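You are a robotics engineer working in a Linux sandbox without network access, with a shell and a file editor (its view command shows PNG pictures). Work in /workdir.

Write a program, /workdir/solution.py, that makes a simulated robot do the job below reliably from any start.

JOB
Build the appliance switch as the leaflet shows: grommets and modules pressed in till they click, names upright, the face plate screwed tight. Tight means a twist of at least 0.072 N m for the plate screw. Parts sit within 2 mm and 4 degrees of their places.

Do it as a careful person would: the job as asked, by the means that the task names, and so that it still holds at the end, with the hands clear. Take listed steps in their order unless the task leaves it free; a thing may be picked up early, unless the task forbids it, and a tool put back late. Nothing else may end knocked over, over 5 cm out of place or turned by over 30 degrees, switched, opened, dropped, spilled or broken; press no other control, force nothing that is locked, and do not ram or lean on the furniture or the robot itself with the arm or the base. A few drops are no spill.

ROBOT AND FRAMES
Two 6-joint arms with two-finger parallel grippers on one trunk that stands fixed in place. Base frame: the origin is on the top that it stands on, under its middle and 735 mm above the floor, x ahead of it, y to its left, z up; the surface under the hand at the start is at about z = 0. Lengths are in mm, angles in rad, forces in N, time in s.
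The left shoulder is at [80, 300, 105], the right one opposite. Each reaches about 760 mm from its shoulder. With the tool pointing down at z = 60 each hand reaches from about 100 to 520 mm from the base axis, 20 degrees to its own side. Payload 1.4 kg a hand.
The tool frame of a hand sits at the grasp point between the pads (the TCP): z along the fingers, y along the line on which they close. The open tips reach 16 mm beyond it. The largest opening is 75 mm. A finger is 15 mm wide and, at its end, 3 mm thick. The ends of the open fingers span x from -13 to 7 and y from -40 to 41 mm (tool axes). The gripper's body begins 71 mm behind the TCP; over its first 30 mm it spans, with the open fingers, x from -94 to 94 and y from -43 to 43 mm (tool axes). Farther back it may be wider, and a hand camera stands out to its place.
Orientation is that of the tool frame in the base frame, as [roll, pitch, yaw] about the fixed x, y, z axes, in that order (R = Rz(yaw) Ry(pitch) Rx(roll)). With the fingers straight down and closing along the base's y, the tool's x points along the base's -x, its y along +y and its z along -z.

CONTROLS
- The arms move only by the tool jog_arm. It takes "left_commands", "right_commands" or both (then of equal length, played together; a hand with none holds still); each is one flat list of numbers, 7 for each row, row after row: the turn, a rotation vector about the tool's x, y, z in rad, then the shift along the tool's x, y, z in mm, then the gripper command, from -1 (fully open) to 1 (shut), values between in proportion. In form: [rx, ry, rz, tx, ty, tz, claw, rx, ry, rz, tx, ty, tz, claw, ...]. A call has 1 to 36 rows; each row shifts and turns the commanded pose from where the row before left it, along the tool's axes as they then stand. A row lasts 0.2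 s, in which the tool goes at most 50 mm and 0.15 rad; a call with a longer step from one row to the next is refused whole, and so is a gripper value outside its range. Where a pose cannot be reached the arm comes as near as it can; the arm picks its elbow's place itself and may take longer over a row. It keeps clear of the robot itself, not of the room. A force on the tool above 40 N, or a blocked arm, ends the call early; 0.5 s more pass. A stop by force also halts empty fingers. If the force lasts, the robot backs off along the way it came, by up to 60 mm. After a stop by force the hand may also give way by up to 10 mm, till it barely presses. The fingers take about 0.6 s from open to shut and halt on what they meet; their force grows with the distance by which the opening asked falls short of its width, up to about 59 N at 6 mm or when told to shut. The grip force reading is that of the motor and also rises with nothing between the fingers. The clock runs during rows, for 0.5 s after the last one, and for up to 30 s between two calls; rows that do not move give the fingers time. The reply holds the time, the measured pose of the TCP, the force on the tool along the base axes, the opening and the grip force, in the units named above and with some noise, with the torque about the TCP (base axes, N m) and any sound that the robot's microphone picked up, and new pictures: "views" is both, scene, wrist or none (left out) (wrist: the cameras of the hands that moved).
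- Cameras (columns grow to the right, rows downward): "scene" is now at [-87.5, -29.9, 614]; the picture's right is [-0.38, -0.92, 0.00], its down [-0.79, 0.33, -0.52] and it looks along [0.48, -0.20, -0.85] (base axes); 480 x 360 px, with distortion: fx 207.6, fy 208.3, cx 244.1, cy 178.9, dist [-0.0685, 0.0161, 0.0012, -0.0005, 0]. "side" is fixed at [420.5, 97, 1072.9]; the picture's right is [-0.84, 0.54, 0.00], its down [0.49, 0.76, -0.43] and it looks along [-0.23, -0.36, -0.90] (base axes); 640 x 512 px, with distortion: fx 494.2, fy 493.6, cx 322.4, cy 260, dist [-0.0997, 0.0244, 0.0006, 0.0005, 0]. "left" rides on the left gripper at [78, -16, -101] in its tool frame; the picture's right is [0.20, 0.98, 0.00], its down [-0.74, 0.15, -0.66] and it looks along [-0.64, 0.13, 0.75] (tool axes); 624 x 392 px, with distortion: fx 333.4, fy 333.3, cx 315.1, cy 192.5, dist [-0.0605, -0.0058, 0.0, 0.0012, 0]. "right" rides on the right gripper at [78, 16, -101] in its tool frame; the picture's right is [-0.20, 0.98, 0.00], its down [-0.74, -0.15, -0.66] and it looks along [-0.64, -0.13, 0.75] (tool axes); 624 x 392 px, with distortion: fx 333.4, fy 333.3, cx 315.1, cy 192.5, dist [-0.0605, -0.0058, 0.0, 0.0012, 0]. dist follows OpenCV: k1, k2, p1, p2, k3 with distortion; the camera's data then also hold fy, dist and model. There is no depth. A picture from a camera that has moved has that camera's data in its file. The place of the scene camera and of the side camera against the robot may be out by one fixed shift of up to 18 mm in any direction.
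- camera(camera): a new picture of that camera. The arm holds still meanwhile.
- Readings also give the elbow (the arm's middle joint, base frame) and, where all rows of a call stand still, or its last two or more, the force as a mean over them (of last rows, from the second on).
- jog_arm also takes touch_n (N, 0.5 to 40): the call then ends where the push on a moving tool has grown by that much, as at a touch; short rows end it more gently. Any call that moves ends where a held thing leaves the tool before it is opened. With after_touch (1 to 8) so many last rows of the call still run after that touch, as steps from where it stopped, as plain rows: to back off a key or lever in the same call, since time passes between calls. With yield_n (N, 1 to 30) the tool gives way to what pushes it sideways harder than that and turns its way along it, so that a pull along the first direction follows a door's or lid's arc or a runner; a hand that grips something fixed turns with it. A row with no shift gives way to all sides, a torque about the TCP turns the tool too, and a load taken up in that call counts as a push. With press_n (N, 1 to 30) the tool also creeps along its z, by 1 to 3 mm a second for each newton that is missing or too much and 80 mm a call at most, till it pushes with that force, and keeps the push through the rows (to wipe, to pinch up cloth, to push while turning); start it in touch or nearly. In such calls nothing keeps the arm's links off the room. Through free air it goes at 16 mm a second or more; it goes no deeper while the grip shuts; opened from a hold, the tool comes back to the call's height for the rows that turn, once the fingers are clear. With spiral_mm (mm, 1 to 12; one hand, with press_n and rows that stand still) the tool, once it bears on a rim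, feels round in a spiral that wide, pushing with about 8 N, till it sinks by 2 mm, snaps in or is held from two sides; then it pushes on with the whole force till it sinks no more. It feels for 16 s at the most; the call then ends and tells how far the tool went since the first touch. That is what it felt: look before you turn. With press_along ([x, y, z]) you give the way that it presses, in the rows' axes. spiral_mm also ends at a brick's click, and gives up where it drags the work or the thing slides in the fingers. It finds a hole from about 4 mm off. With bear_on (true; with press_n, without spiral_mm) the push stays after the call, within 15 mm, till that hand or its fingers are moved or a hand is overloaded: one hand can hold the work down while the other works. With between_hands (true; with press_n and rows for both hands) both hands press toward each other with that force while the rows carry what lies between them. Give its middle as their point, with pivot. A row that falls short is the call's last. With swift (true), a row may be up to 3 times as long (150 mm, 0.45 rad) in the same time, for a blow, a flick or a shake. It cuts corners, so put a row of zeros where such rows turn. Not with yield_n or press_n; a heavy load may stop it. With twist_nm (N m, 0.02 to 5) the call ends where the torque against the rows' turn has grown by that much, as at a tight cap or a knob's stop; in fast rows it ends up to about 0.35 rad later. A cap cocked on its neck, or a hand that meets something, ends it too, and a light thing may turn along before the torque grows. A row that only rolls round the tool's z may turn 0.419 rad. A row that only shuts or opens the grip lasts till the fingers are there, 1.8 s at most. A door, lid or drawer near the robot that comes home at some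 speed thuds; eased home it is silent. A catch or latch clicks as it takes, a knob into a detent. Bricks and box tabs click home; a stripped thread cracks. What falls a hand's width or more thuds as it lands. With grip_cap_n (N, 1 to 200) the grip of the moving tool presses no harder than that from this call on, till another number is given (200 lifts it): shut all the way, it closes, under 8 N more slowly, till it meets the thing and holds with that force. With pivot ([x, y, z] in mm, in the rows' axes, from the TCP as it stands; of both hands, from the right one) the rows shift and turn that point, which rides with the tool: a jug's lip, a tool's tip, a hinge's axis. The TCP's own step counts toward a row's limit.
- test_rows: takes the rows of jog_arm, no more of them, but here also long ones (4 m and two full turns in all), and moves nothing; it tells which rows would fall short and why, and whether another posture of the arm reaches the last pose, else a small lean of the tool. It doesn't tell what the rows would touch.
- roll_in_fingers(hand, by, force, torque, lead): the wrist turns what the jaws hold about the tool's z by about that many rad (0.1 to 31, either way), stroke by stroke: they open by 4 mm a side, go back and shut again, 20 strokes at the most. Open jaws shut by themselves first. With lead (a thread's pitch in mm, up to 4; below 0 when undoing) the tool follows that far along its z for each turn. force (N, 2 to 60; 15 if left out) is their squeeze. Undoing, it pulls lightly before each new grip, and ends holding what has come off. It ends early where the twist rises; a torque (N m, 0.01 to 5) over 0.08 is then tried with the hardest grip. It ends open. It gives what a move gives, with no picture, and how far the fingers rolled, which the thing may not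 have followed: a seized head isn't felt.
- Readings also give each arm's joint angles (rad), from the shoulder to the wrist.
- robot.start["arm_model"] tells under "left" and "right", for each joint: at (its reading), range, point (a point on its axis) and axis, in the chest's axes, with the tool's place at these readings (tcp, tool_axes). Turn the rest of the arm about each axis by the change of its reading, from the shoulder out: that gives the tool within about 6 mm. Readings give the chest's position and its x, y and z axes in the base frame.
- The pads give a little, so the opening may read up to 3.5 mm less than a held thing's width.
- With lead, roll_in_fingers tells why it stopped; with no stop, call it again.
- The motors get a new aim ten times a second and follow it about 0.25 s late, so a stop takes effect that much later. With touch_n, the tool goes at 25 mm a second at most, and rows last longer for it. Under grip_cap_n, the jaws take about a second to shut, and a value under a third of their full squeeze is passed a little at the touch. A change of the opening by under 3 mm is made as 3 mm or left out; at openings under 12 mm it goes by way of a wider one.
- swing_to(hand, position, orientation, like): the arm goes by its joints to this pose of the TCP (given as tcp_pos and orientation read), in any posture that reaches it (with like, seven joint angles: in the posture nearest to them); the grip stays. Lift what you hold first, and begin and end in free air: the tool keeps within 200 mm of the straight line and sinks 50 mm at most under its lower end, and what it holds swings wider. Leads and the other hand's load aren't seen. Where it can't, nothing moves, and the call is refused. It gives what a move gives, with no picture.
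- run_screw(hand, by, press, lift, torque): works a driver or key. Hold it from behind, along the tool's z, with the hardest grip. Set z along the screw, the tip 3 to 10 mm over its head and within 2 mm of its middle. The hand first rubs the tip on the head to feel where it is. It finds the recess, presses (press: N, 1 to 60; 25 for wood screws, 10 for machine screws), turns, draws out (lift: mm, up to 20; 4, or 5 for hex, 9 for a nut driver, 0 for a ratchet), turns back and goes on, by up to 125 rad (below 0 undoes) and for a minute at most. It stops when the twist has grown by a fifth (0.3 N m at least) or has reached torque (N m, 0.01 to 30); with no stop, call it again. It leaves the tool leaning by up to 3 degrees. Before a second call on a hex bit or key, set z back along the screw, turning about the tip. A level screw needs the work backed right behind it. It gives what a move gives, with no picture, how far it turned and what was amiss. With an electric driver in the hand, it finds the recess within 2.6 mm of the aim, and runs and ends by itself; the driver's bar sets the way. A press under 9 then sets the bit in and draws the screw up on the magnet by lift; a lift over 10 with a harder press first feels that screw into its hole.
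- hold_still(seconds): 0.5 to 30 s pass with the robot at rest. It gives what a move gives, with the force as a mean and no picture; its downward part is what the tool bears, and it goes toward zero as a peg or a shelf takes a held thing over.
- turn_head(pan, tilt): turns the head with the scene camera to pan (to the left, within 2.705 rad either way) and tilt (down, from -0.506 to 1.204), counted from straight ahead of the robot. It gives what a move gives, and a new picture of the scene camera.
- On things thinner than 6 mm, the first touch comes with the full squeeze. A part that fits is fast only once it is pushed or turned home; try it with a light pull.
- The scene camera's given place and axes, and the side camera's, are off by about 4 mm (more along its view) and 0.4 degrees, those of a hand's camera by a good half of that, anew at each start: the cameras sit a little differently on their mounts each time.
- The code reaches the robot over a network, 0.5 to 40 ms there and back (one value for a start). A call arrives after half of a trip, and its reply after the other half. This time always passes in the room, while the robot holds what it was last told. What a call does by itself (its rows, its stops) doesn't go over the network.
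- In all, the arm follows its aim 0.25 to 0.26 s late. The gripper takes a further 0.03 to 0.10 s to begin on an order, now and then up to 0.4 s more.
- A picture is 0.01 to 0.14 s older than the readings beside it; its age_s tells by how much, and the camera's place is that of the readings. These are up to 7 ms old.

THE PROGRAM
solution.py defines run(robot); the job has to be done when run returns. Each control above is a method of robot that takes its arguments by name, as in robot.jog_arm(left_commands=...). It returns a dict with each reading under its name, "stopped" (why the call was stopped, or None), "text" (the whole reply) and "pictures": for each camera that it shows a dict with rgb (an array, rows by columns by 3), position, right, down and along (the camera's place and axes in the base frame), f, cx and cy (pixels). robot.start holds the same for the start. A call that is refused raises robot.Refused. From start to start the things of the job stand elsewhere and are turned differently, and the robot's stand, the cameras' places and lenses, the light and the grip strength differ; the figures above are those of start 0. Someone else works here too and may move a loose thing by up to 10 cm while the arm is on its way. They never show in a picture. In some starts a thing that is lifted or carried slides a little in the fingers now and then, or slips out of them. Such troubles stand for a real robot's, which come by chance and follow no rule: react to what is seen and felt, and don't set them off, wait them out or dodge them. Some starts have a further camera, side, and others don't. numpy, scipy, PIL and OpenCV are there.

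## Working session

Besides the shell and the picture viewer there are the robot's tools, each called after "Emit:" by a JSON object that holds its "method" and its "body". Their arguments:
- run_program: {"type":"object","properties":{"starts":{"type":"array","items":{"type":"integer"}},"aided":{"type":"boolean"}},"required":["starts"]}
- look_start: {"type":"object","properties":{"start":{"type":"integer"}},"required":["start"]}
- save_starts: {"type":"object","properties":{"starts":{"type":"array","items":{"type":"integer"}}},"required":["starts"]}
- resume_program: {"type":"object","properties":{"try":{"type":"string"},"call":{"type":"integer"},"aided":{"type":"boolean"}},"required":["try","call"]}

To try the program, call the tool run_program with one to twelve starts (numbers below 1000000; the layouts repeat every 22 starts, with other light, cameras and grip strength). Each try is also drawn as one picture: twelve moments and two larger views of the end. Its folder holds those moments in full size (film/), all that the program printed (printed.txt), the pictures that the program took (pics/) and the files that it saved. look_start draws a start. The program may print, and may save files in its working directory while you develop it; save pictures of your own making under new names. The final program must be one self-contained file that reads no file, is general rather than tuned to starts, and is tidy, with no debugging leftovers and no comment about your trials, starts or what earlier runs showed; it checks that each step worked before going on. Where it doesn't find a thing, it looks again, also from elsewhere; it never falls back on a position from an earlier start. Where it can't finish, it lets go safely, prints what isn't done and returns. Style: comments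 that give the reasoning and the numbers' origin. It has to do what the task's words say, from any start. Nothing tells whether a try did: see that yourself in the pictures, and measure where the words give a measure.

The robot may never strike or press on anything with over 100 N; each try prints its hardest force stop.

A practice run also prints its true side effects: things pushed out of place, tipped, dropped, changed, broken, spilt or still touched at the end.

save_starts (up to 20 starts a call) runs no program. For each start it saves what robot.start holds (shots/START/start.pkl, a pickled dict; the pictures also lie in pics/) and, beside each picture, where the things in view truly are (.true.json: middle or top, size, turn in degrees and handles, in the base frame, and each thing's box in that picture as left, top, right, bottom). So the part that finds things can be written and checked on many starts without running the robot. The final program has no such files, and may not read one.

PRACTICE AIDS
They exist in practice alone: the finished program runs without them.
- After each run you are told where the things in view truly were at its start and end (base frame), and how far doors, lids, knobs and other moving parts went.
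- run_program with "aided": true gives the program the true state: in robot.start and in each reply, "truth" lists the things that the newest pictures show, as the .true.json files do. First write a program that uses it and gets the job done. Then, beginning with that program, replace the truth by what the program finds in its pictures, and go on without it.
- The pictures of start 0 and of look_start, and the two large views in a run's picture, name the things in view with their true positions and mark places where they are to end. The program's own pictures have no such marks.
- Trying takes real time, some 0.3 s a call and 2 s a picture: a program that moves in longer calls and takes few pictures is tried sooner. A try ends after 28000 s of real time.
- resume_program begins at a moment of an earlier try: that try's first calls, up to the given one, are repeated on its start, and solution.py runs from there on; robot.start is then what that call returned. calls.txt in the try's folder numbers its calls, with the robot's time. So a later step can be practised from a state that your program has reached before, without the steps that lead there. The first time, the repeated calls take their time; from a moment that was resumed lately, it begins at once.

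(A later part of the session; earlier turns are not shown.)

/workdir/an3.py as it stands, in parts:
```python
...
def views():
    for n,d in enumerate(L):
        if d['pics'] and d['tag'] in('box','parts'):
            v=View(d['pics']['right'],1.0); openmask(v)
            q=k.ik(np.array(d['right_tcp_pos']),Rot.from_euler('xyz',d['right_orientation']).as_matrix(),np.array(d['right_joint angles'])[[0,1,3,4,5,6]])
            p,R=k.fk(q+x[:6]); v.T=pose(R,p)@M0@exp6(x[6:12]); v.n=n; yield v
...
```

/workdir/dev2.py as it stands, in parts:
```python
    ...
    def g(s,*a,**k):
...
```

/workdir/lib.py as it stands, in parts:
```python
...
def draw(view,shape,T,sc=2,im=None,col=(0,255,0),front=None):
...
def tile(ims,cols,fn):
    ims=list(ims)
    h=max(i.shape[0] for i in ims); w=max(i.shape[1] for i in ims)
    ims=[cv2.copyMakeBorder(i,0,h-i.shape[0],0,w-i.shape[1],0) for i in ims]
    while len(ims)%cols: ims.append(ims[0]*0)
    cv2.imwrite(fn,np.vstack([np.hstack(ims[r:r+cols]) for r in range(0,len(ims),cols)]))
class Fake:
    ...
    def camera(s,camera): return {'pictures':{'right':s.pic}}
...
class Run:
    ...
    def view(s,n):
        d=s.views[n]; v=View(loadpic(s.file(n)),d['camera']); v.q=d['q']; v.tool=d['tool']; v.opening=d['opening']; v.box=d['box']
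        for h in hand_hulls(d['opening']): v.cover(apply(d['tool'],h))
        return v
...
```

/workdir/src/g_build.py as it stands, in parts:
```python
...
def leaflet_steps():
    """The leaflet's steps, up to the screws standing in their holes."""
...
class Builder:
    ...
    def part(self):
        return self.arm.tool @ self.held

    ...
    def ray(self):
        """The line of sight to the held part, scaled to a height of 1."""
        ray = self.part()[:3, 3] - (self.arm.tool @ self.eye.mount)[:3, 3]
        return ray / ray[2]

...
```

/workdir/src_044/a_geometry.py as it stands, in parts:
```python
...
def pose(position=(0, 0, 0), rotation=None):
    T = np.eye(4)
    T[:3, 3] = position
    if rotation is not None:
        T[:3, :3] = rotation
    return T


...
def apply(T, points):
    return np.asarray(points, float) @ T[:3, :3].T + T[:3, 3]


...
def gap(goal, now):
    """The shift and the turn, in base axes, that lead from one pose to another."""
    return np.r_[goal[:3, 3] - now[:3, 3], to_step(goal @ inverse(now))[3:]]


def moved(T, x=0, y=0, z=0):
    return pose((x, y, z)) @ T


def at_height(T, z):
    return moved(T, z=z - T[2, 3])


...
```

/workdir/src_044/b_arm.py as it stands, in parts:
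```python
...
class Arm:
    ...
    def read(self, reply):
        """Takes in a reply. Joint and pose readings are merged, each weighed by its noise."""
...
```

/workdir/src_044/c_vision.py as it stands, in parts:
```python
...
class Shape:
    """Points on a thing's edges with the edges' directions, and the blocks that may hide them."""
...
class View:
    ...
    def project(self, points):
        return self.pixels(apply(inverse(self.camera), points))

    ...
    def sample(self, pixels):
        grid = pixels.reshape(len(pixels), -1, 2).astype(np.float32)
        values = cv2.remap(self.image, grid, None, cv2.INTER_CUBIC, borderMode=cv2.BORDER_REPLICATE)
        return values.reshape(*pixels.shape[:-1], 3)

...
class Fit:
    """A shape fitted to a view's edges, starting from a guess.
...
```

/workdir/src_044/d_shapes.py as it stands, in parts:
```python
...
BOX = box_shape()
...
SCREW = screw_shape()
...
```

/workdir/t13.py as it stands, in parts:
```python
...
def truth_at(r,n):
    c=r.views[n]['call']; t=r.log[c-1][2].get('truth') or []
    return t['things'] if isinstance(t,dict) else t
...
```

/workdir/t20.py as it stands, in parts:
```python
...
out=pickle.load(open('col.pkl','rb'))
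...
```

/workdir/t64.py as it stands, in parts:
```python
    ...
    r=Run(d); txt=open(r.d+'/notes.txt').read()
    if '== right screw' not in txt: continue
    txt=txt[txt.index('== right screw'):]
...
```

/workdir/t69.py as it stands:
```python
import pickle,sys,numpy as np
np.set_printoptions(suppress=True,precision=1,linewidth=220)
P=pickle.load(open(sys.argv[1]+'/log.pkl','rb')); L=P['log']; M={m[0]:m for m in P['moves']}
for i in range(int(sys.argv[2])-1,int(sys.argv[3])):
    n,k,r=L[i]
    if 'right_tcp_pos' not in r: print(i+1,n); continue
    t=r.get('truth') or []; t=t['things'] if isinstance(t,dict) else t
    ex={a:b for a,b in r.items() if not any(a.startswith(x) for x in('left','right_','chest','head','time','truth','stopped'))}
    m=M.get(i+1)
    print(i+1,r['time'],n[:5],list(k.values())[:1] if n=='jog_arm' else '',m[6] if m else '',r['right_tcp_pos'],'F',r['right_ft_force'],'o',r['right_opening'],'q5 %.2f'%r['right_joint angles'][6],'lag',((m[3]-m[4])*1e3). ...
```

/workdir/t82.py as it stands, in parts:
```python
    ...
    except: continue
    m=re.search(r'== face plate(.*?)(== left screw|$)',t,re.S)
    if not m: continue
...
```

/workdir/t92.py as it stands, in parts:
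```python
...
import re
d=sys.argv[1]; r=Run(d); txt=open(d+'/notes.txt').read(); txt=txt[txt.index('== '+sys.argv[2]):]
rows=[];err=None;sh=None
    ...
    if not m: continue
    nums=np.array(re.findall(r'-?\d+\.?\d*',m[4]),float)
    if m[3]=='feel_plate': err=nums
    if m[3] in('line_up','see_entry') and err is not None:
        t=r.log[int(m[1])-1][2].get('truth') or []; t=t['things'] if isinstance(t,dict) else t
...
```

```bash
cd /workdir && cat > t93.py <<'E'
from t13 import *
def built_all():
    b=BOX
    for s in leaflet_steps()[:-2]: b=Shape((b,np.eye(4)),(s.kind.shape,s.seat))
    return b
BUILT=built_all()
def seebox(v,part,box):
    front=Shape((SCREW,part))
    F=lambda G,s,re:[Fit(v,BUILT,T,[s]*3+[s/250]*3,re,front) for T in G]
    f=F([box],1.5,(6,4,3,2))
    if f[0].match<.78: f+=F([moved(box,x,y) for x in(-2,0,2) for y in(-2,0,2)],1.5,(4,3,2,2))+F([box],3,(10,8,6,4,3,2))
    return max(f,key=lambda x:x.match+.05*(x is f[0]))
if __name__=='__main__':
    r=Run(sys.argv[1]); ims=[]
    for n in map(int,sys.argv[2:]):
        v=r.view(n); part=r.views[n]['part']; f=seebox(v,part,v.box); print(n,f.match,gap(f.pose,v.box))
        v.free[:]=1; im=draw(v,BUILT,f.pose,4); im=draw(v,SCREW,part,4,im,(0,0,255)); ims.append(im[80:880,680:1500])
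    tile(ims,2,'v/a.png')
E
python3 t93.py runs/045_start118 206 220; grep -n "SCREWS = \|class Kind" -A3 src/f_table.py | head -30
```

```text
206 0.7225274725274725 [-0.84  0.34 -0.46 -0.    0.    0.  ]
220 0.7226890756302521 [-1.79  0.19 -0.62 -0.    0.01 -0.  ]
13:class Kind:
14-    """A kind of loose thing.
15-
16-    turns tells in how many ways about z it looks alike, lies at which heights it may lie. A part
--
40:SCREWS = Kind("screw", SCREW, (9, 9, 20), ROUND, width=9, tips=13.5, inside=1.5)
41-BLOCKS = Kind("screw block", BLOCK, (30, 70, 20), 2)
42-STANDS = Kind("driver's stand", STAND, (70, 105, 70), 2)
43-SMALL, FLAT, WOODEN = (GROMMETS, MODULES), (YOKES, PLATES), (BLOCKS, STANDS)
```

View /workdir/v/a.png

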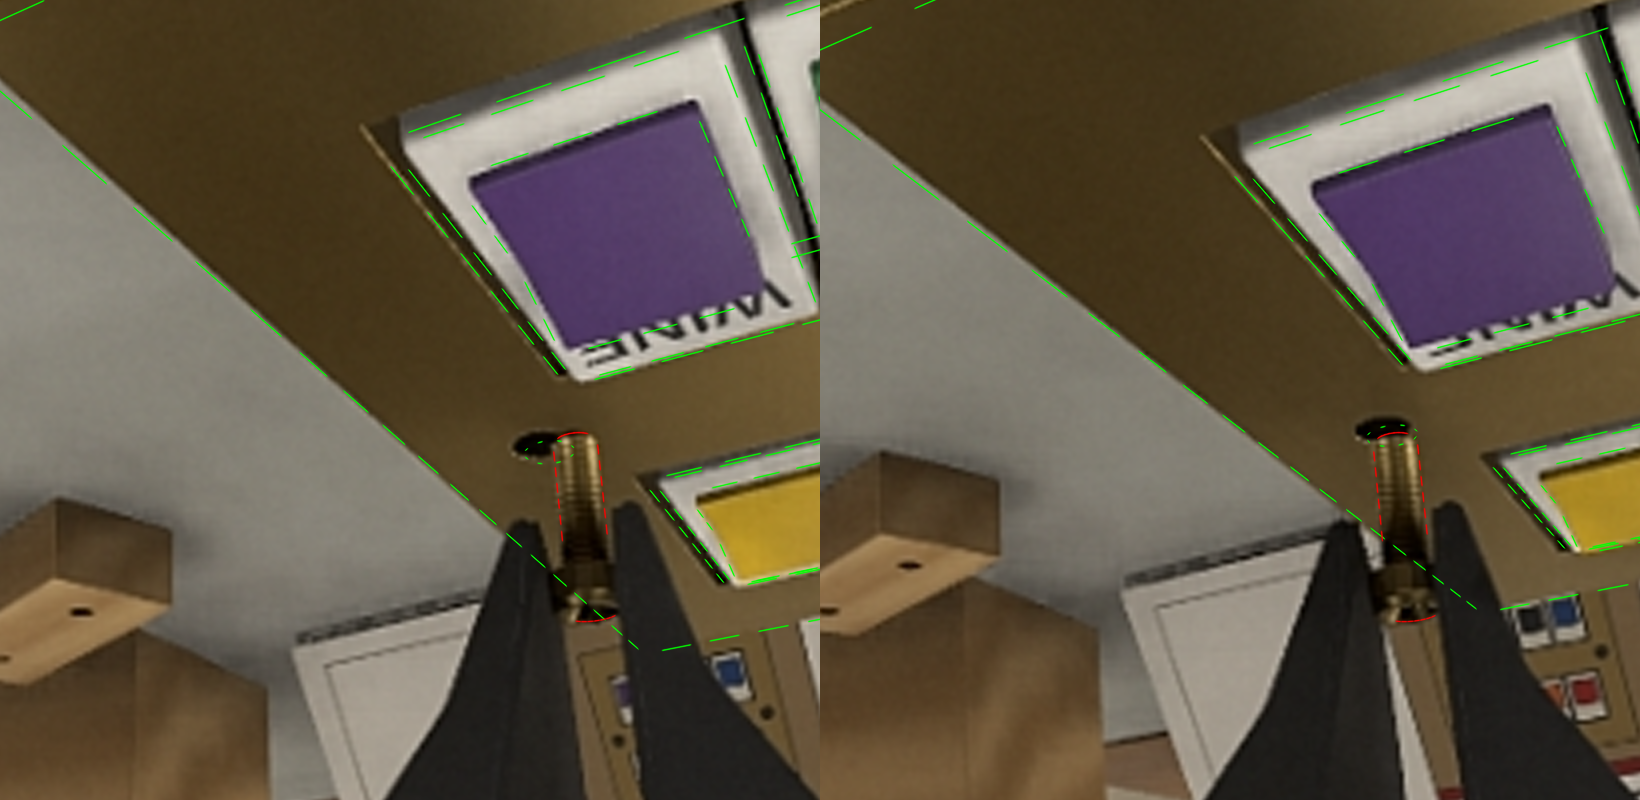

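```bash
cd /workdir && grep -n "PLATE = \|YOKE = " src/d_shapes.py && cat > t94.py <<'E'
from t93 import *
import re
from multiprocessing import Pool
def find_hole(view,entry,radius=2.9):
    steps=np.arange(-8,8.01,.25)
    pts=apply(entry,np.stack(np.broadcast_arrays(steps[:,None],steps,0),-1))
    light=np.log(view.sample(view.project(pts)).sum(2).clip(0)+.05)
    r=np.hypot(steps[:,None],steps)[16:-16,16:-16]
    disc=np.clip((radius-r)*2,-1,1)*(r<4)
    score=cv2.matchTemplate(-light.astype(np.float32),disc.astype(np.float32),cv2.TM_CCOEFF_NORMED)
    i,j=np.unravel_index(score.argmax(),score.shape)
    return score.max(),entry@pose((steps[16+i],steps[16+j],0)),light
def one(d):
    r=Run(d); txt=open(d+'/notes.txt').read(); out=[]
    for title,step in zip(('left screw','right screw'),leaflet_steps()[-2:]):
        if '== '+title not in txt: continue
        lines=txt[txt.index('== '+title):].splitlines()[1:]; rec=None; err=np.zeros(3); cnt=0
        for l in lines:
            if '==' in l: break
            m=re.match(r'\[(\d+) v(\d+) \d+s\]\s+(?:!! )?(\w+) (.*)',l)
            if not m: continue
            nums=np.array(re.findall(r'-?\d+\.?\d*',m[4]),float); n=int(m[2])
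            if m[3]=='feel_plate': err=nums
            if m[3]=='line_up':
                cnt+=1
                if cnt>10 and cnt<44: rec=None; continue
                v=r.view(n); part=r.views[n]['part']; f=seebox(v,part,v.box); e=f.pose@at_height(step.seat,step.entry-.3)
                sc,h,light=find_hole(v,e); ray=part[:3,3]-v.camera[:3,3]
                rec=dict(run=d[-3:],title=title,n=n,match=f.match,score=sc,d=(h-e)[:3,3],err=err,shift=nums[6:],gaps=[],res='in',light=light,ray=ray/ray[2],hole=h[:3,3],model=e[:3,3],parts=[]); out.append(rec)
            if rec and m[3]=='see_entry' and abs(nums[1])<5: rec['gaps'].append(nums[:3]); rec['parts'].append(r.views[n]['part'][:3,3])
            if rec and m[3]=='enter': rec['res']='rim0' if rec['gaps'][-1][2]>-3 else 'rim8'; rec=None
    return out
if __name__=='__main__':
    with Pool(8) as p: R=sum(p.map(one,sorted(glob.glob('runs/039_*')+glob.glob('runs/045_*'))),[])
    pickle.dump(R,open('hole.pkl','wb'))
    for x in R: print(x['run'],x['title'][0],x['n'],f"{x['match']:.2f} {x['score']:.2f}",x['d'][:2].round(1),'shift',x['shift'].round(1),'ray %.1f'%np.hypot(*x['ray'][:2]),x['res'],x['gaps'][0].round(1))
E
nproc; timeout 550 python3 t94.py
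```

```text
154:YOKE = frame_shape(24, 65.5, [(0, y) for y in WINDOWS], (17.4, 11.4), 2.4)
155:PLATE = frame_shape(73, 73, [(x, 0) for x in ROWS], (19.8, 53.5), 2.7)
2
100 l 270 0.78 0.86 [-0.8  1.2] shift [0. 0.] ray 0.9 in [ 0.4  0.  -2.7]
100 r 284 0.83 0.86 [-0.4  0.3] shift [0. 0.] ray 1.0 in [-0.1  0.  -3.4]
101 l 150 0.73 0.83 [-0.8  1.2] shift [0. 0.] ray 1.1 rim0 [ 0.5  0.1 -0.1]
101 l 156 0.74 0.84 [-0.8  1.2] shift [ 0.1 -0. ] ray 1.1 rim0 [ 0.9  0.  -0.3]
101 l 162 0.75 0.84 [-0.8  1.2] shift [-0.1  0.2] ray 1.1 rim0 [ 1.   0.3 -0.3]
101 l 166 0.75 0.85 [-0.8  1.2] shift [ 0.3 -0.7] ray 1.1 rim0 [ 0.7 -0.3 -0.3]
101 l 175 0.78 0.84 [-0.8  1.2] shift [0.7 0.5] ray 1.1 rim0 [ 1.1 -0.6 -0.1]
101 l 180 0.78 0.84 [-0.8  1.2] shift [-0.8 -0.2] ray 1.1 in [-0.2  0.3 -3.5]
101 r 194 0.82 0.84 [-0.4  0.3] shift [0. 0.] ray 1.1 in [ 0.7  0.6 -2.2]
102 l 151 0.77 0.82 [-0.5  0.1] shift [0. 0.] ray 0.9 in [ 0.4 -0.1 -3.8]
102 r 165 0.79 0.83 [-0.6  0.9] shift [0. 0.] ray 0.9 in [ 0.6  0.3 -3.3]
103 l 166 0.78 0.83 [-0.5 -0.1] shift [0. 0.] ray 0.9 in [-0.1 -0.2 -4.7]
103 r 181 0.84 0.82 [-0.6 -0.4] shift [0. 0.] ray 0.9 rim8 [-0.1 -0.4 -2.9]
103 r 187 0.82 0.85 [-0.8 -0.3] shift [ 0. -0.] ray 0.9 in [-0.4 -0.3 -5. ]
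104 l 148 0.71 0.84 [-0.6  0.9] shift [0. 0.] ray 1.0 rim0 [ 1.2  0.3 -0.2]
104 l 153 0.71 0.85 [-0.6  0.9] shift [ 0.1 -0. ] ray 1.0 in [ 0.3  0.1 -3.2]
104 r 165 0.84 0.85 [-0.4  0.3] shift [0. 0.] ray 1.0 rim0 [ 1.4 -0.5 -0.3]
104 r 171 0.85 0.81 [-0.7  0.4] shift [ 0.1 -0. ] ray 1.0 rim0 [ 1.1 -0.7 -0.4]
104 r 176 0.85 0.84 [-0.4  0.3] shift [-0.1  0.2] ray 1.0 in [ 0.2  0.4 -3.4]
105 l 148 0.67 0.87 [-0.6  0.9] shift [0. 0.] ray 1.2 in [-0.1  0.7 -5.9]
105 r 161 0.75 0.87 [-0.3  0.8] shift [0. 0.] ray 1.2 in [-0.1 -0.1 -5.9]
106 l 164 0.76 0.86 [-0.5  0.1] shift [0. 0.] ray 0.9 in [ 0.2 -0.1 -3.5]
106 r 177 0.82 0.85 [-0.5 -0.1] shift [0. 0.] ray 1.0 in [ 0.1 -0.3 -2.9]
107 l 188 0.66 0.81 [-0.8  0.9] shift [0. 0.] ray 0.9 in [ 0.7  0.9 -2.5]
107 r 201 0.70 0.82 [-0.9  0.7] shift [0. 0.] ray 1.1 in [ 0.6  0.2 -2.3]
t96 l 149 0.64 0.82 [-0.7  0.2] shift [0. 0.] ray 1.2 in [ 0.3 -0.3 -2.6]
t96 r 162 0.63 0.80 [-0.7  0.2] shift [0. 0.] ray 1.9 rim0 [ 1.7 -0.3  0.2]
t96 r 166 0.65 0.80 [-1.5  0.3] shift [-0.3  0.1] ray 1.9 rim0 [ 3.  -0.3  0.2]
t96 r 172 0.64 0.79 [-1.2  0.3] shift [-0.6  0.4] ray 1.9 in [-0.4  0.  -3.8]
t97 l 217 0.64 0.80 [-0.4  0.8] shift [0. 0.] ray 0.9 in [ 0.5  0.2 -2.7]
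t97 r 232 0.71 0.79 [-0.4  0.6] shift [0. 0.] ray 0.9 in [ 0.5 -0.2 -3.6]
t98 l 147 0.76 0.86 [-0.6  0.6] shift [0. 0.] ray 1.0 rim0 [ 1.6 -0.3 -0.2]
t98 l 152 0.74 0.86 [-0.6  0.6] shift [ 0.1 -0. ] ray 1.0 in [-0.3  0.1 -4.1]
t98 r 166 0.88 0.86 [-0.4  0.3] shift [0. 0.] ray 1.0 in [ 0.6 -0.1 -3.2]
t99 l 142 0.81 0.86 [-0.5  0.1] shift [0. 0.] ray 0.9 in [ 0.4  0.1 -3.5]
t99 r 154 0.85 0.87 [-0.3 -0.2] shift [0. 0.] ray 0.8 in [ 0.5 -0.1 -2.2]
108 l 140 0.73 0.86 [-0.8  0.9] shift [0. 0.] ray 1.2 in [ 0.3  0.1 -4.7]
108 r 152 0.82 0.87 [-0.9  0.7] shift [0. 0.] ray 1.2 rim0 [ 0.8 -0.5  0.4]
108 r 158 0.77 0.86 [-0.9  0.7] shift [-0.2  0.1] ray 1.2 rim0 [1.2 0.1 0. ]
108 r 164 0.79 0.87 [-0.9  0.7] shift [-0.3  0.3] ray 1.2 in [ 0.2  0.2 -3.5]
110 l 134 0.77 0.85 [-0.5 -0.1] shift [0. 0.] ray 1.1 in [ 0.2  0.  -3.8]
110 r 148 0.83 0.85 [-0.3 -0.2] shift [0. 0.] ray 1.1 in [ 0.7 -0.3 -3.2]
111 l 165 0.80 0.86 [-0.8 -0.1] shift [0. 0.] ray 1.0 rim0 [ 1.3  0.4 -0.2]
111 l 171 0.78 0.85 [-0.8 -0.1] shift [ 0.1 -0. ] ray 1.0 in [ 0.7  0.2 -2.4]
111 r 184 0.88 0.85 [-0.6 -0.4] shift [0. 0.] ray 1.0 in [-0.3  0.1 -4.1]
114 l 154 0.69 0.81 [-1. -0.] shift [0. 0.] ray 0.9 in [ 0.4  0.2 -4.2]
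114 r 167 0.73 0.82 [-0.5 -0.3] shift [0. 0.] ray 0.9 rim8 [-0.4 -0.2 -3. ]
114 r 174 0.74 0.83 [-1.  -0.3] shift [ 0. -0.] ray 0.9 in [ 0.5  0.1 -2.6]
115 l 145 0.78 0.85 [-0.5  0.1] shift [0. 0.] ray 1.0 in [ 0.4  0.5 -3.4]
115 r 158 0.83 0.85 [-0.5 -0.1] shift [0. 0.] ray 1.0 in [ 0.4 -0.3 -3.1]
117 l 169 0.72 0.79 [-0.6 -0.4] shift [0. 0.] ray 0.9 rim8 [ 0.6 -0.2 -0.7]
117 l 177 0.72 0.80 [-0.8 -0.3] shift [ 0.1 -0. ] ray 0.9 rim0 [ 1.3 -0.9 -0.2]
117 l 183 0.67 0.79 [-1. -0.] shift [-0.3  0.3] ray 0.9 in [ 0.3 -0.2 -1.9]
117 r 198 0.83 0.80 [-0.3 -0.4] shift [0. 0.] ray 0.9 in [ 0.8 -0.4 -4.4]
118 l 164 0.76 0.84 [-0.9  0.7] shift [0. 0.] ray 1.5 rim0 [ 0.8  1.  -0. ]
118 l 170 0.76 0.86 [-0.9  0.7] shift [ 0.1 -0. ] ray 1.5 rim0 [ 1.1  1.6 -0.1]
118 l 176 0.75 0.85 [-0.9  0.7] shift [-0.2  0.2] ray 1.5 rim0 [ 0.6  0.8 -0.2]
118 l 181 0.72 0.85 [-0.8 -0.1] shift [ 0.3 -0.7] ray 1.5 rim0 [ 1.5  0.  -0.1]
118 l 189 0.77 0.86 [-0.9  0.7] shift [0.7 0.5] ray 1.6 rim0 [ 1.7  1.  -0.1]
118 l 195 0.77 0.85 [-1.1  0.7] shift [-0.8 -0.2] ray 1.6 in [-0.5 -0.8 -2.2]
118 r 210 0.72 0.84 [-2.2 -0.5] shift [0. 0.] ray 2.5 rim0 [ 1.3 -0.2  0.2]
118 r 214 0.73 0.83 [-2.2 -0.5] shift [-0.4  0.2] ray 2.5 rim0 [ 1.  -0.7  0.1]
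118 r 218 0.75 0.85 [-2.1 -0.3] shift [-0.8  0.5] ray 2.5 rim0 [-0.5  0.   0. ]
118 r 224 0.77 0.84 [-2.1 -0.3] shift [-0.1 -0.6] ray 2.5 rim0 [ 0.9 -1.3  0.1]
118 r 232 0.74 0.85 [-2.1 -0.3] shift [0.3 0.7] ray 2.6 rim0 [ 0.9  0.1 -0.1]
118 r 238 0.77 0.84 [-2.1 -0.3] shift [-0.9 -0.2] ray 2.6 rim0 [-0.2 -0.3 -0.2]
118 r 244 0.73 0.84 [-1.9 -0.4] shift [ 1.  -0.6] ray 2.6 rim0 [ 2.5 -1.3 -0.1]
118 r 250 0.73 0.84 [-2.1 -0.3] shift [-0.1  1. ] ray 2.6 rim0 [ 1.2  0.7 -0.3]
118 r 259 0.73 0.84 [-2.1 -0.3] shift [-0.3 -1.2] ray 2.7 rim0 [ 0.7 -1.5 -0.1]
118 r 264 0.71 0.83 [-2.1 -0.1] shift [1.2 0.4] ray 2.7 rim0 [ 2.8  0.1 -0. ]
118 r 476 0.72 0.83 [-0.8 -0.1] shift [0.1 0.9] ray 3.8 rim0 [ 3.8  0.3 -0.1]
118 r 483 0.70 0.84 [-0.5 -0.1] shift [ 0.2 -1.3] ray 3.8 rim0 [ 3.5 -2.2 -0. ]
118 r 489 0.71 0.83 [-0.8 -0.3] shift [1.6 0.3] ray 3.7 rim0 [4.3 0.1 0.1]
118 r 495 0.75 0.78 [-0.5 -0.1] shift [-0.6  0.3] ray 3.7 in [-0.6 -0.2 -4.6]
120 l 149 0.74 0.86 [-0.2  0.3] shift [0. 0.] ray 0.9 in [ 0.1  0.  -3.2]
120 r 161 0.83 0.86 [-0.3 -0.2] shift [0. 0.] ray 1.0 in [ 0.5  0.1 -4.4]
121 l 147 0.74 0.85 [-0.5  0.1] shift [0. 0.] ray 0.9 in [ 0.1  0.1 -2.1]
121 r 159 0.81 0.86 [0. 0.] shift [0. 0.] ray 0.8 in [ 0.4  0.  -2.3]
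122 l 140 0.72 0.83 [-0.9  0.5] shift [0. 0.] ray 0.9 in [ 0.6 -0.1 -4.2]
122 r 155 0.78 0.85 [-0.5 -0.1] shift [0. 0.] ray 0.9 in [ 0.7 -0.5 -1.6]
```

```bash
cd /workdir && python3 - <<'E'
import pickle,numpy as np
np.set_printoptions(suppress=True,precision=1,linewidth=220)
R=pickle.load(open('hole.pkl','rb'))
for x in R:
    if x['res']=='rim8': print(x['run'],x['title'],x['d'],x['err'],x['ray'],[g.tolist() for g in x['gaps']])
A=np.array([np.r_[x['gaps'][-1],x['d'][:2]+.3*x['ray'][:2],x['gaps'][0]] for x in R if x['res']=='in' and len(x['gaps'])>1])
print('final gap',np.percentile(A[:,:3],[5,25,50,75,95],axis=0).T)
print('d68',np.percentile(A[:,3:5],[5,25,50,75,95],axis=0).T)
print('final-d68',np.percentile(A[:,:2]-A[:,3:5],[5,25,50,75,95],axis=0).T)
for k in (0,1): print('slope',np.polyfit(A[:,3+k],A[:,k],1).round(2).tolist(),A[:,k].std().round(2),(A[:,k]-A[:,3+k]).std().round(2))
import cv2
ims=[cv2.resize(((x['light']-x['light'].min())/np.ptp(x['light'])*255).astype(np.uint8),None,fx=2,fy=2) for x in R[::2]][:36]
cv2.imwrite('v/a.png',np.vstack([np.hstack(ims[i:i+9]) for i in range(0,36,9)]))
E
```

```text
103 right screw [-0.6 -0.4  0. ] [ 1.  -0.4 -1.4] [-0.9  0.3  1. ] [[-0.1, -0.4, -2.9], [-1.1, -0.3, -8.0], [-1.0, -0.3, -8.0]]
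114 right screw [-0.5 -0.3 -0. ] [ 1.2 -0.2 -1.6] [-0.9  0.2  1. ] [[-0.4, -0.2, -3.0], [-1.3, -0.1, -8.1], [-1.2, -0.1, -8.1]]
117 left screw [-0.6 -0.4 -0. ] [ 1.3 -0.6 -1.8] [-0.9  0.3  1. ] [[0.6, -0.2, -0.7], [-1.2, -1.1, -8.2], [-1.1, -1.1, -8.2], [-1.1, -1.1, -8.2]]
final gap [[ -1.3  -0.9  -0.6  -0.3   0.3]
 [ -0.2   0.1   0.2   0.4   0.6]
 [-11.4 -11.4 -11.1 -10.6  -9.7]]
d68 [[-1.5 -1.1 -0.8 -0.7 -0.5]
 [-0.2 -0.   0.3  0.8  1.1]]
final-d68 [[-0.2  0.1  0.3  0.6  0.9]
 [-0.8 -0.5 -0.   0.2  0.5]]
slope [0.65, 0.05] 0.52 0.49
slope [0.09, 0.22] 0.22 0.47
```

View /workdir/v/a.png

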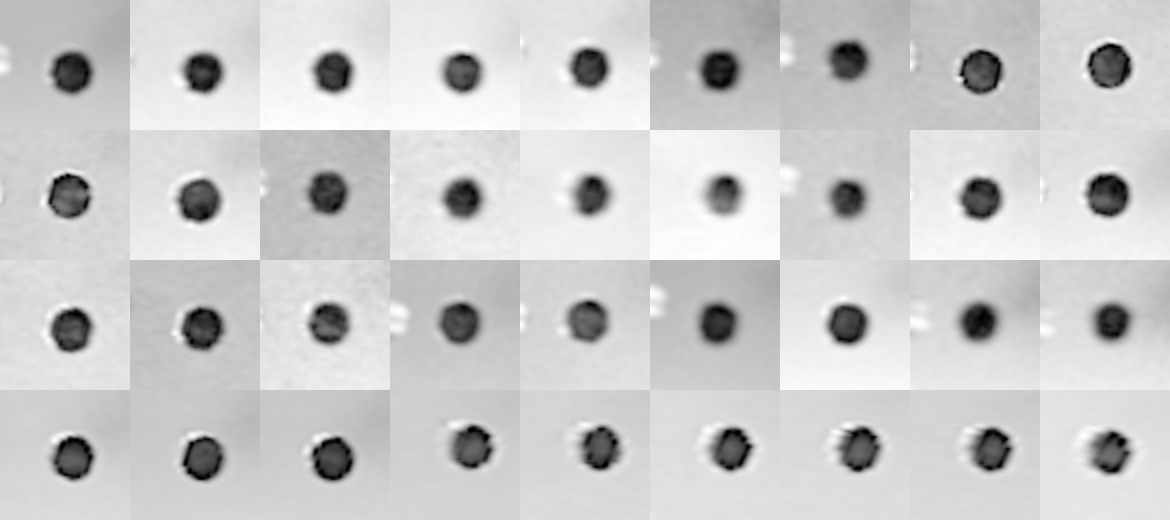

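```bash
cd /workdir && python3 t69.py runs/045_start123 290 296 | cut -c1-250; python3 - <<'E'
from t13 import *
r=Run('runs/045_start123'); ims=[]
for n in (81,82,83,84,86,88):
    v=r.view(n); im=(v.image[:,:,::-1]*255).astype(np.uint8).copy(); cv2.putText(im,str(n),(5,20),0,0.7,(0,0,255),2); ims.append(im)
    print(n,[x for x in truth_at(r,n) if 'hob' in x['name']][:1] if n in(81,88) else '')
tile(ims,2,'v/a.png')
E
sed -n 60,93p src/d_shapes.py
```

```text
290 camera
291 460.4 jog_a [] 1 [136.2, -522.4, 43.3] F [0.7, -2.7, -0.2] o 37.0 q5 -0.18 lag [  3 -14   5  -6  -7   1] []  {"right joints allow a turn about the tool's z of": [2.443, -1.92]}
292 462.1 jog_a [] 4 [137.1, -523.6, 73.3] F [0.4, -0.8, -0.2] o 0.0 q5 -0.17 lag [0 0 0 0 0 0] [] stopped in row 4 (right hand): the held thing left the tool; the commanded pose is now the {"right joints allow a turn about the tool's z of": [2.269, 
293 463.3 jog_a [] 3 [137.2, -523.3, 86.9] F [-0.2, 0.3, -2.5] o 0.0 q5 -0.17 lag [ -1 -13  -7   0   0   0] []  {"right joints allow a turn about the tool's z of": [2.269, -1.92]}
294 464.2 jog_a [] 2 [137.0, -522.9, 107.2] F [2.0, 0.2, -4.1] o 0.0 q5 -0.17 lag [  0 -11 -11   6   0  -2] []  {"right joints allow a turn about the tool's z of": [2.269, -1.92]}
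295 465.0 swing   [137.4, -523.8, 106.7] F [2.0, -3.4, 0.4] o 0.0 q5 -0.17 lag  []  
296 467.8 jog_a [] 11 [352.3, -451.6, 113.9] F [-3.6, 1.2, -1.3] o 0.0 q5 0.83 lag [  3  12 -12  11   5  10] []  {"right joints allow a turn about the tool's z of": [1.222, -2.967]}
81 [{'name': 'hob switch module', 'centre': [142.0, -519.0, 17.0], 'size': [24.0, 38.0, 35.0], 'yaw': -64.0, 'tilt': 0, 'foot_top_z': [0.0, 35.0]}]
82 
83 
84 
86 
88 [{'name': 'hob switch module', 'centre': [172.0, -561.0, 12.0], 'size': [24.0, 38.0, 35.0], 'yaw': -68.0, 'tilt': 86, 'foot_top_z': [-1.0, 26.0]}]
    module, (low, high) = Shape(), BEZEL
    for height in BEZEL:
        module.rectangle(0, 0, height, 19.05, 12.3, 6)
    module.rectangle(0, 0, 0, 17.1, 10.85, 6)
    for a, b in itertools.product((-1, 1), repeat=2):
        module.line((17.1 * a, 10.85 * b, 0), (17.1 * a, 10.85 * b, low), 3)
    # The rocker lies flat at first and then rises toward the name. On the side that faces the
    # camera its outline is where it meets the bezel, on the other side it is its upper edge.
    crest = [(-14, high + 1.5), (-3.5, high + 1.5), (6.2, high + 4.9)]
    for side in (-1, 1):
        module.line((-14, 9.1 * side, high), (6.2, 9.1 * side, high), 4, facing=(0, side, 0))
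        for (x0, z0), (x1, z1) in zip(crest, crest[1:]):
            module.line((x0, 9.1 * side, z0), (x1, 9.1 * side, z1), 2, 1, facing=(0, -side, 0))
    for (x, z), side in ((crest[0], -1), (crest[2], 1)):
        module.line((x, -9.1, high), (x, 9.1, high), 3, facing=(side, 0, 0))
        module.line((x, -9.1, z), (x, 9.1, z), 3, facing=(-side, 0, 0))
    module.block((-19.05, 19.05), (-12.3, 12.3), BEZEL)
    module.block((-17.1, 17.1), (-10.85, 10.85), (0, low))
    module.block((0, 6.2), (-9.1, 9.1), (high, high + 3.5))
    return module


def grommet_shape():
    grommet, (low, high) = Shape(), FLANGE
    grommet.circle(0, 0, high, 6.8, 12)                         # bore
    grommet.circle(0, 0, high, 11.02, 24)                       # top, chamfered
    grommet.circle(0, 0, 13.8, 12.91, 24)
    grommet.circle(0, 0, low, 12.91, 24, front_only=True)
    grommet.circle(0, 0, 0, 9.43, 16, front_only=True)          # stem
    for k, (radius, top) in itertools.product(range(4), ((11.6, high), (12.9, 13.8))):
        half = np.array([radius / np.sqrt(2)] * 2 + [(top - low) / 2])
        grommet.blocks.append((flat(0, 0, (top + low) / 2, k * np.pi / 8), half))
    return grommet
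```

View /workdir/v/a.png

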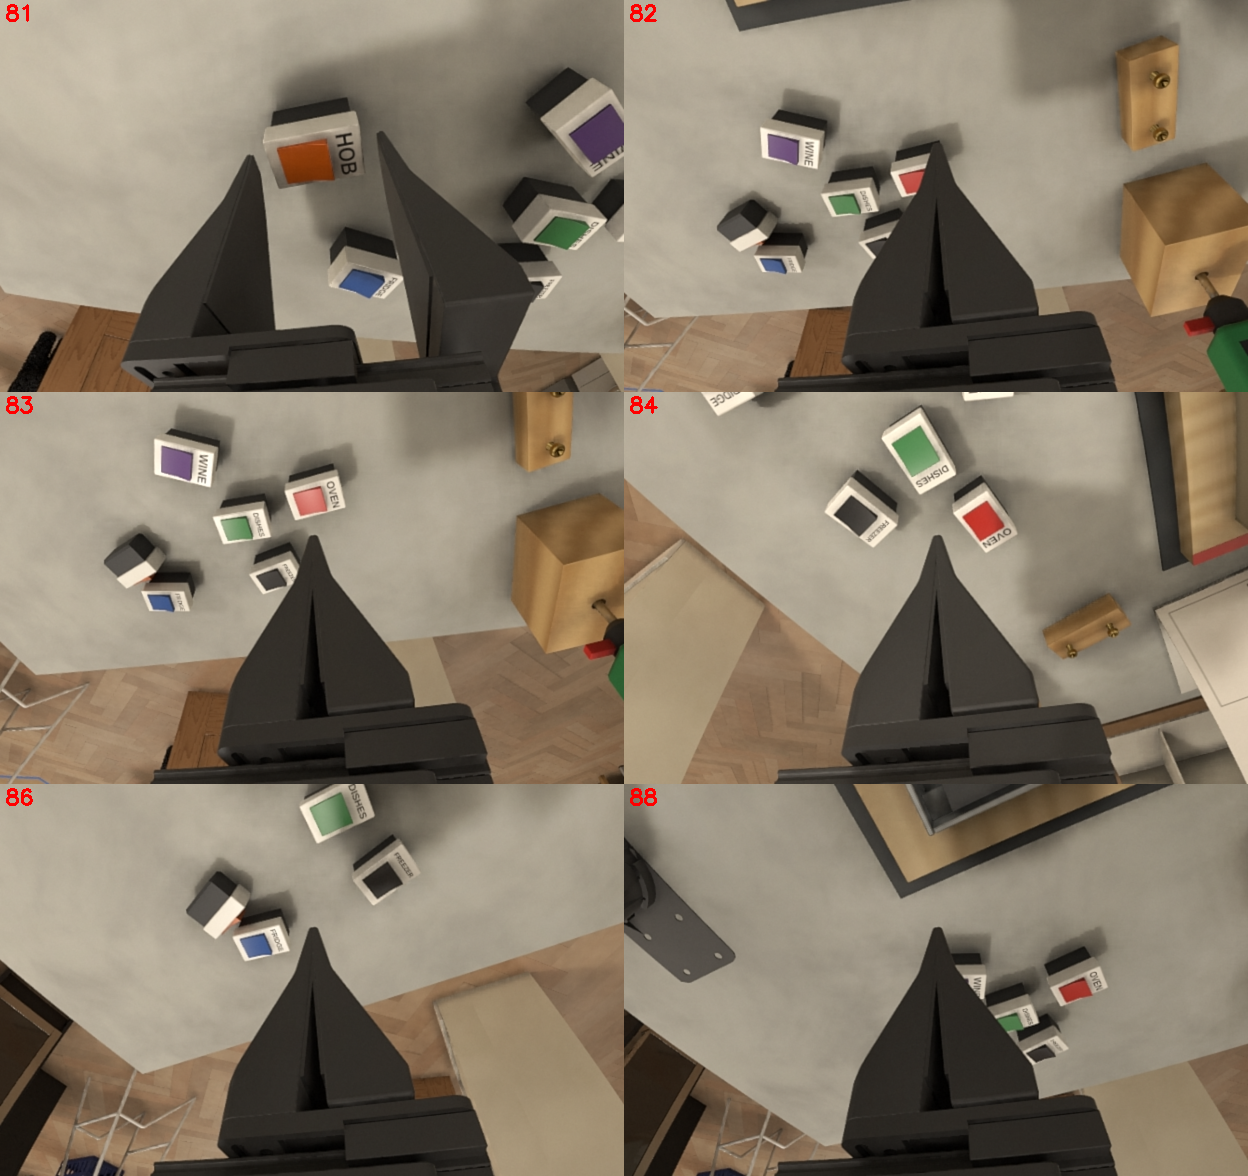

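```bash
cd /workdir && cat src/f_table.py
```

```text
# ---------------------------------------------------------------------------------------------
# What lies where
# ---------------------------------------------------------------------------------------------

ROUND = 12          # the turns of a round thing: it is gripped from one of so many sides
SURE = 0.74         # true fits have over 0.78 of their points on edges, false ones up to 0.72
LEAFLET = 155       # how far behind the box's middle the leaflet stands, at the least
OTHER_JOB = 400     # how far to its left the things of another job begin


class Kind:
    """A kind of loose thing.

    turns tells in how many ways about z it looks alike, lies at which heights it may lie. A part
    is gripped across its x, where it is width wide, with the fingertips tips over its underside.
    It counts as in its hole once it shows inside below the rim: about half as deep as it goes freely.
    """

    def __init__(self, name, shape, size, turns, lies=(0.0,), width=None, tips=None, inside=2.2, clicks=False):
        self.name, self.shape, self.size, self.turns, self.lies = name, shape, np.array(size), turns, lies
        self.width, self.tips, self.inside, self.clicks = width, tips, inside, clicks
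        # Places and turns are searched in steps that move the outline by about a cell.
        radius = np.hypot(*self.size[:2]) / 2
        self.cell = 1.5 if radius < 20 else 2.0 if radius < 50 else 3.0
        self.yaws = np.arange(0, 2 * np.pi / turns, 2.2 * self.cell / radius) if turns < ROUND else [0.0]

    def fit(self, view, T, height=1.5, front=None):
        """Fits the shape, taking it to lie about as it does at T, within so much in height."""
        tilt = 0.01 if tilt_of(T) < 0.04 else 0.04
        return Fit(view, self.shape, T, [4, 4, height, tilt, tilt, 0.15 if self.turns < ROUND else 0.01],
                   (6, 4, 3, 2), front)


GROMMETS = Kind("grommet", GROMMET, (26, 26, 16), ROUND, width=26, tips=9.0, clicks=True)
YOKES = Kind("yoke", YOKE, (48, 131, THICK), 2, (RAILS, 0.0), width=48, tips=-3.5)
MODULES = Kind("module", MODULE, (38.1, 24.6, 33.5), 1, width=38.1, tips=22.0, clicks=True)
PLATES = Kind("face plate", PLATE, (146, 146, THICK), 2, (RAILS, 0.0), width=24.4, tips=3.5, inside=1.3)
SCREWS = Kind("screw", SCREW, (9, 9, 20), ROUND, width=9, tips=13.5, inside=1.5)
BLOCKS = Kind("screw block", BLOCK, (30, 70, 20), 2)
STANDS = Kind("driver's stand", STAND, (70, 105, 70), 2)
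SMALL, FLAT, WOODEN = (GROMMETS, MODULES), (YOKES, PLATES), (BLOCKS, STANDS)

# The rockers' colours as shares of the bezel's white, in the leaflet's order.
COLOURS = {"oven": (0.74, 0.24, 0.22), "hob": (0.91, 0.5, 0.23), "hood": (0.58, 0.58, 0.59),
           "tap": (0.93, 0.78, 0.22), "fridge": (0.26, 0.37, 0.64), "freezer": (0.2, 0.2, 0.2),
           "dishes": (0.31, 0.54, 0.34), "wine": (0.42, 0.31, 0.54)}
FOREIGN = 0.25      # a colour that is more unlike them all is no rocker's

# Where the hand goes to look (x, y, z, yaw and lean in the box's frame). The first places show the
# driver's stand, the next all that is laid out to the right twice, clear of the fingers, and the
# next the rack to the left.
STAND_VIEWS = ((-73, -192, 140, 0.45), (-138, -249, 140, -0.9, 0.2), (-99, -125, 140, 0.15, 0.2))
RIGHT_VIEWS = ((0, -160, 110, -1.5), (-20, -200, 140, -1.5), (-60, -240, 110, -0.3), (-80, -260, 110, -1.2),
               (-100, -260, 140, -1.8), (-220, -200, 110, 0), (-80, -100, 110, -1.8))
LEFT_VIEWS = ((-165, 170, 130, 1.57), (-80, 170, 130, 1.57), (-20, 160, 130, 1.3))
OTHER_VIEWS = ((0, -70, 130, -0.6), (-130, -130, 130, -0.9), (-200, -280, 130, -1.6), (-140, -20, 130, -1.7),
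               (-140, 20, 130, 1.7), (0, 70, 130, 0.6), (-120, 250, 130, 1.0), (-220, 200, 130, 1.6))


def rocker_colour(view, T):
    """The rocker's colour as a share of the bezel's white, or None where they don't show.

    Gloss only ever lightens a colour, so the darker of the rocker's two faces is taken. The
    colour bleeds into the narrow bezel, so the whitest places on that are taken.
    """
    high = BEZEL[1]
    faces = [view.colours(apply(T, [(x + dx, y, high + z) for dx in (-1.5, 1.5) for y in (-5, 0, 5)]))
             for x, z in ((-9, 1.5), (1, 3))]
    bezel = view.colours(apply(T, [(x, y, high) for x in (-16.5, 17) for y in range(-9, 10, 3)]))
    if min(map(len, [*faces, bezel])) < 4:
        return None
    white = bezel[np.argsort(bezel.min(1))[-3:]].mean(0)
    return min((np.median(face, 0) for face in faces), key=np.sum) / np.maximum(white, 0.02)


def upright(view, T):
    """How much whiter a module is where T has its name than at the other end (-1 to 1)."""
    name, rocker = (view.colours(apply(T, [(side * x, y, BEZEL[1] + 0.75) for x in (9.5, 11, 12.5)
                                           for y in range(-7, 8, 2)])) for side in (1, -1))
    if min(len(name), len(rocker)) < 12:
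        return 0.0
    name, rocker = np.percentile(name.min(1), 80), np.percentile(rocker.min(1), 80)     # between the letters
    return (name - rocker) / max(name, rocker, 0.05)


def unlike(colour, name):
    """How far a colour is from that of this module, with some gloss or shade on it."""
    true = np.array(COLOURS[name])
    gloss, shade = np.meshgrid(np.arange(-0.15, 0.7, 0.05), np.arange(0.55, 1.16, 0.05))
    seen = (true + gloss[..., None] * (1 - true)) * shade[..., None]
    return (np.linalg.norm(seen - colour, axis=2) + 0.2 * abs(gloss) + 0.2 * abs(shade - 1)).min()


class Thing:
    def __init__(self, kind, T):
        self.kind, self.pose = kind, T
        self.distance, self.match, self.colours = np.inf, 0.0, []
        self.pointing = np.zeros(3)                 # toward a module's name, summed over all sightings

    def block(self):
        return self.pose @ pose((0, 0, self.kind.size[2] / 2)), self.kind.size / 2

    def note(self, view, fit):
        """Takes in a sighting; the nearest one gives the pose."""
        distance = np.linalg.norm(view.camera[:3, 3] - fit.pose[:3, 3])
        if distance < self.distance + 30:
            level = tilt_of(self.pose) < 0.04
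            self.pose = flat(*fit.pose[:3, 3], yaw_of(fit.pose)) if level else fit.pose
            self.distance = distance
        self.match = max(self.match, fit.match)
        if self.kind is MODULES:
            colour = rocker_colour(view, fit.pose)
            self.colours += [] if colour is None else [colour]
            self.pointing = self.pointing + fit.pose[:3, 0] * (upright(view, fit.pose) + 0.02)
            if self.pointing @ self.pose[:3, 0] < 0:
                self.pose = self.pose @ flat(yaw=np.pi)

    def unlike(self, name):
        """Over all sightings; one that is far off, as at a shadow's edge, does not decide."""
        return np.mean([min(unlike(colour, name), 0.3) for colour in self.colours] or [np.inf])


class Table:
    """The box with what is in it, and the loose things as the hand camera last saw them."""

    def __init__(self, eye):
        self.eye, self.arm, self.things = eye, eye.arm, []
        self.layout = None                          # where the box stood at first
        self.built = BOX                            # in the box's frame
        self.names = list(COLOURS)                  # of the modules that are not in yet

    def all(self, kind):
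        return [thing for thing in self.things if thing.kind is kind]

    def forget(self, thing):
        self.things = [other for other in self.things if other is not thing]

    def work(self):
        """The box and what is in it, in the base frame."""
        return Shape((self.built, self.eye.box))

    def scan(self, view, kinds):
        """Enters the things of these kinds that show in the near part of a view."""
        ahead = apply(view.camera, (0, -30, 250))
        for kind in kinds:
            radius, count = 250 if kind in WOODEN else 190, 10 if kind in SMALL else 3
            for height in kind.lies:
                for _, T in search(view, kind.shape, flat(*ahead[:2], height), radius, kind.yaws, kind.cell, count):
                    self.enter(view, kind, T)

    def may_lie(self, kind, T):
        """False in the box, in the leaflet's pictures, at the other job and out of reach."""
        x, y, _ = apply(inverse(self.layout), T[:3, 3])
        return (abs(apply(inverse(self.eye.box), T[:3, 3])[:2]).max() > 95 and y < OTHER_JOB
                and x < LEAFLET + (40 if y < -280 else 0) and self.arm.reach(T) < (600 if kind is STANDS else 540))

    def enter(self, view, kind, T):
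        """Enters a thing if it does lie at about T."""
        fit = kind.fit(view, T)
        if kind is MODULES and fit.match > 0.5:
            # The outline is the same either way round, all but the rocker's.
            fit = max(fit, kind.fit(view, fit.pose @ flat(yaw=np.pi)),
                      key=lambda fit: fit.match + upright(view, fit.pose))
        # Plain blocks have few edges, which floor boards and furniture can mimic.
        if fit.match < SURE + 0.08 * (kind in WOODEN) or fit.shown < 0.6 or not self.may_lie(kind, fit.pose):
            return
        new = Thing(kind, T)
        new.note(view, fit)
        if kind is MODULES and min(map(new.unlike, COLOURS)) > FOREIGN:
            return
        for thing in self.things:
            distance = apart(thing.pose, fit.pose)
            if thing.kind is kind and distance < 12:
                return thing.note(view, fit)
            if distance < (kind.size[:2].min() + thing.kind.size[:2].min()) / 2 - 4:
                # Two things cannot be in one place: the better fit stays.
                if thing.match > fit.match + 0.03:
                    return
                self.forget(thing)
        self.things.append(new)

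    def confirm(self, thing, view, radius):
        """Takes a thing's pose afresh from a close view. If it is gone, it is forgotten."""
        kind = thing.kind
        guesses = [thing.pose] + [T for _, T in search(view, kind.shape, thing.pose, radius, [0.0], kind.cell)]
        # Far from the box the calibrated height may be out by a centimetre.
        fit = max((kind.fit(view, T, 4, self.work()) for T in guesses), key=lambda fit: fit.match)
        if fit.match < SURE - 0.06 or fit.shown < 0.25:
            self.forget(thing)
            self.scan(view, [kind])
            raise Failed(f"the {kind.name} is not where it was seen")
        thing.distance = np.inf
        thing.note(view, fit)
        if thing.pose[:3, 0] @ fit.pose[:3, 0] < 0:
            raise Failed("from close by, the module lies the other way round")

    def look_from(self, T):
        """Looks from a pose, or from nearer the arm's axis if the driver is or may be in the way."""
        arm = self.arm
        if not self.all(STANDS) or clearance(arm.outline(T, 0), self.obstacles()) < 15:
            T = arm.drawn_in(T, arm.ring)
        arm.ask(0)                                  # shut fingers hide least
        arm.travel(T)
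        return self.eye.look()

    def scan_from(self, place, kinds):
        self.scan(self.look_from(self.layout @ hand_at(*place)), kinds)
        if self.all(STANDS):
            # The wrist's motor reaches 145 mm beyond the TCP, the driver 30 mm from its middle.
            self.arm.ring = min(340, *(self.arm.reach(stand.pose) - 175 for stand in self.all(STANDS)))

    def survey(self):
        self.layout = self.eye.box
        for place in STAND_VIEWS:
            if not self.all(STANDS):
                self.scan_from(place, WOODEN)
        for place in RIGHT_VIEWS:
            self.scan_from(place, SMALL + WOODEN)
        for place in LEFT_VIEWS:
            self.scan_from(place, FLAT)

    def choose(self, kind, name):
        """The thing to take, or None. Names are given out to all modules at once, by colour."""
        things = self.all(kind)
        if kind is MODULES and things:
            costs = np.array([[thing.unlike(other) for thing in things] for other in self.names])
            for row, column in zip(*optimize.linear_sum_assignment(np.minimum(costs, FOREIGN))):
                if self.names[row] == name and costs[row, column] < FOREIGN:
                    return things[column]
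            return None
        best = max((thing.match for thing in things), default=0)
        return min((thing for thing in things if thing.match > best - 0.12), default=None,
                   key=lambda thing: apart(thing.pose, self.eye.box))

    def find(self, kind, name=None):
        """Gives a thing, looking for it from one place after another if it is not known."""
        usual = LEFT_VIEWS if kind in FLAT else RIGHT_VIEWS
        others = [place for place in OTHER_VIEWS + RIGHT_VIEWS + LEFT_VIEWS if place not in usual]
        for place in (*usual, *others):
            # Grey is told from glossy black, or yellow from orange, only once both have been seen.
            doubtful = name and len(self.all(kind)) < len(self.names) and place in usual
            if self.choose(kind, name) and not doubtful:
                break
            self.scan_from(place, [kind])
        thing = self.choose(kind, name)
        if thing is None:
            raise Failed(f"no {kind.name} is to be found")
        return thing

    def find_fallen(self, kind, last):
        """Gives a flat part that has left the fingers at last, or None. It may lean on anything
        there, so all heights and tilts are tried."""
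        bearing = np.arctan2(*(last[:2, 3] - self.arm.axis)[::-1])
        tilts = [tilt for tilt in itertools.product(np.arange(-3, 4) * 0.16, repeat=2) if np.hypot(*tilt) < 0.52]
        for yaw in bearing + np.array([0, -0.8, 0.8]):
            view, guesses = self.look_from(hand_at(*(last[:2, 3] - 30 * heading(yaw)), 160, yaw)), []
            for tilt, height in itertools.product(tilts, range(4, 85, 10)):
                around = pose((*last[:2, 3], height), turn([*tilt, 0])) @ flat(yaw=yaw_of(last))
                guesses += search(view, kind.shape, around, 80, np.arange(-0.6, 0.61, 0.08), 4)
            fits = [Fit(view, kind.shape, T, [6, 6, 8, 0.1, 0.1, 0.1], (10, 8, 6, 4, 3, 2), self.work())
                    for _, T in sorted(guesses, key=lambda guess: -guess[0])[:30]]
            fit = max((fit for fit in fits if fit.shown > 0.4), key=lambda fit: fit.match, default=None)
            if fit and fit.match > 0.8:
                return Thing(kind, fit.pose)

    def obstacles(self, but=None):
        """Blocks that the hand has to keep off, besides the box."""
        blocks = [thing.block() for thing in self.things if thing is not but]
        blocks += [(stand.pose @ pose((0, 0, 150)), np.array([23, 23, 80])) for stand in self.all(STANDS)]
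        # The leaflet stands behind box and screw block, and leans back by 25 degrees or more.
        foot = max([LEAFLET - 8] + [apply(inverse(self.layout), block.pose[:3, 3])[0] + 25
                                    for block in self.all(BLOCKS)])
        leaflet = self.layout @ pose((foot, 0, 0), turn([0, np.radians(25), 0])) @ pose((50, -20, 170))
        return blocks + [(leaflet, np.array([50, 240, 170])), (pose((0, 0, -50)), np.array([2e3, 2e3, 50]))]


def clearance(points, blocks):
    """The least distance of the points from the blocks; below 0 where they are inside."""
    least = np.inf
    for B, half in blocks:
        beyond = abs(apply(inverse(B), points)) - half
        least = min(least, (np.linalg.norm(np.maximum(beyond, 0), axis=1) + np.minimum(beyond.max(1), 0)).min())
    return least
```

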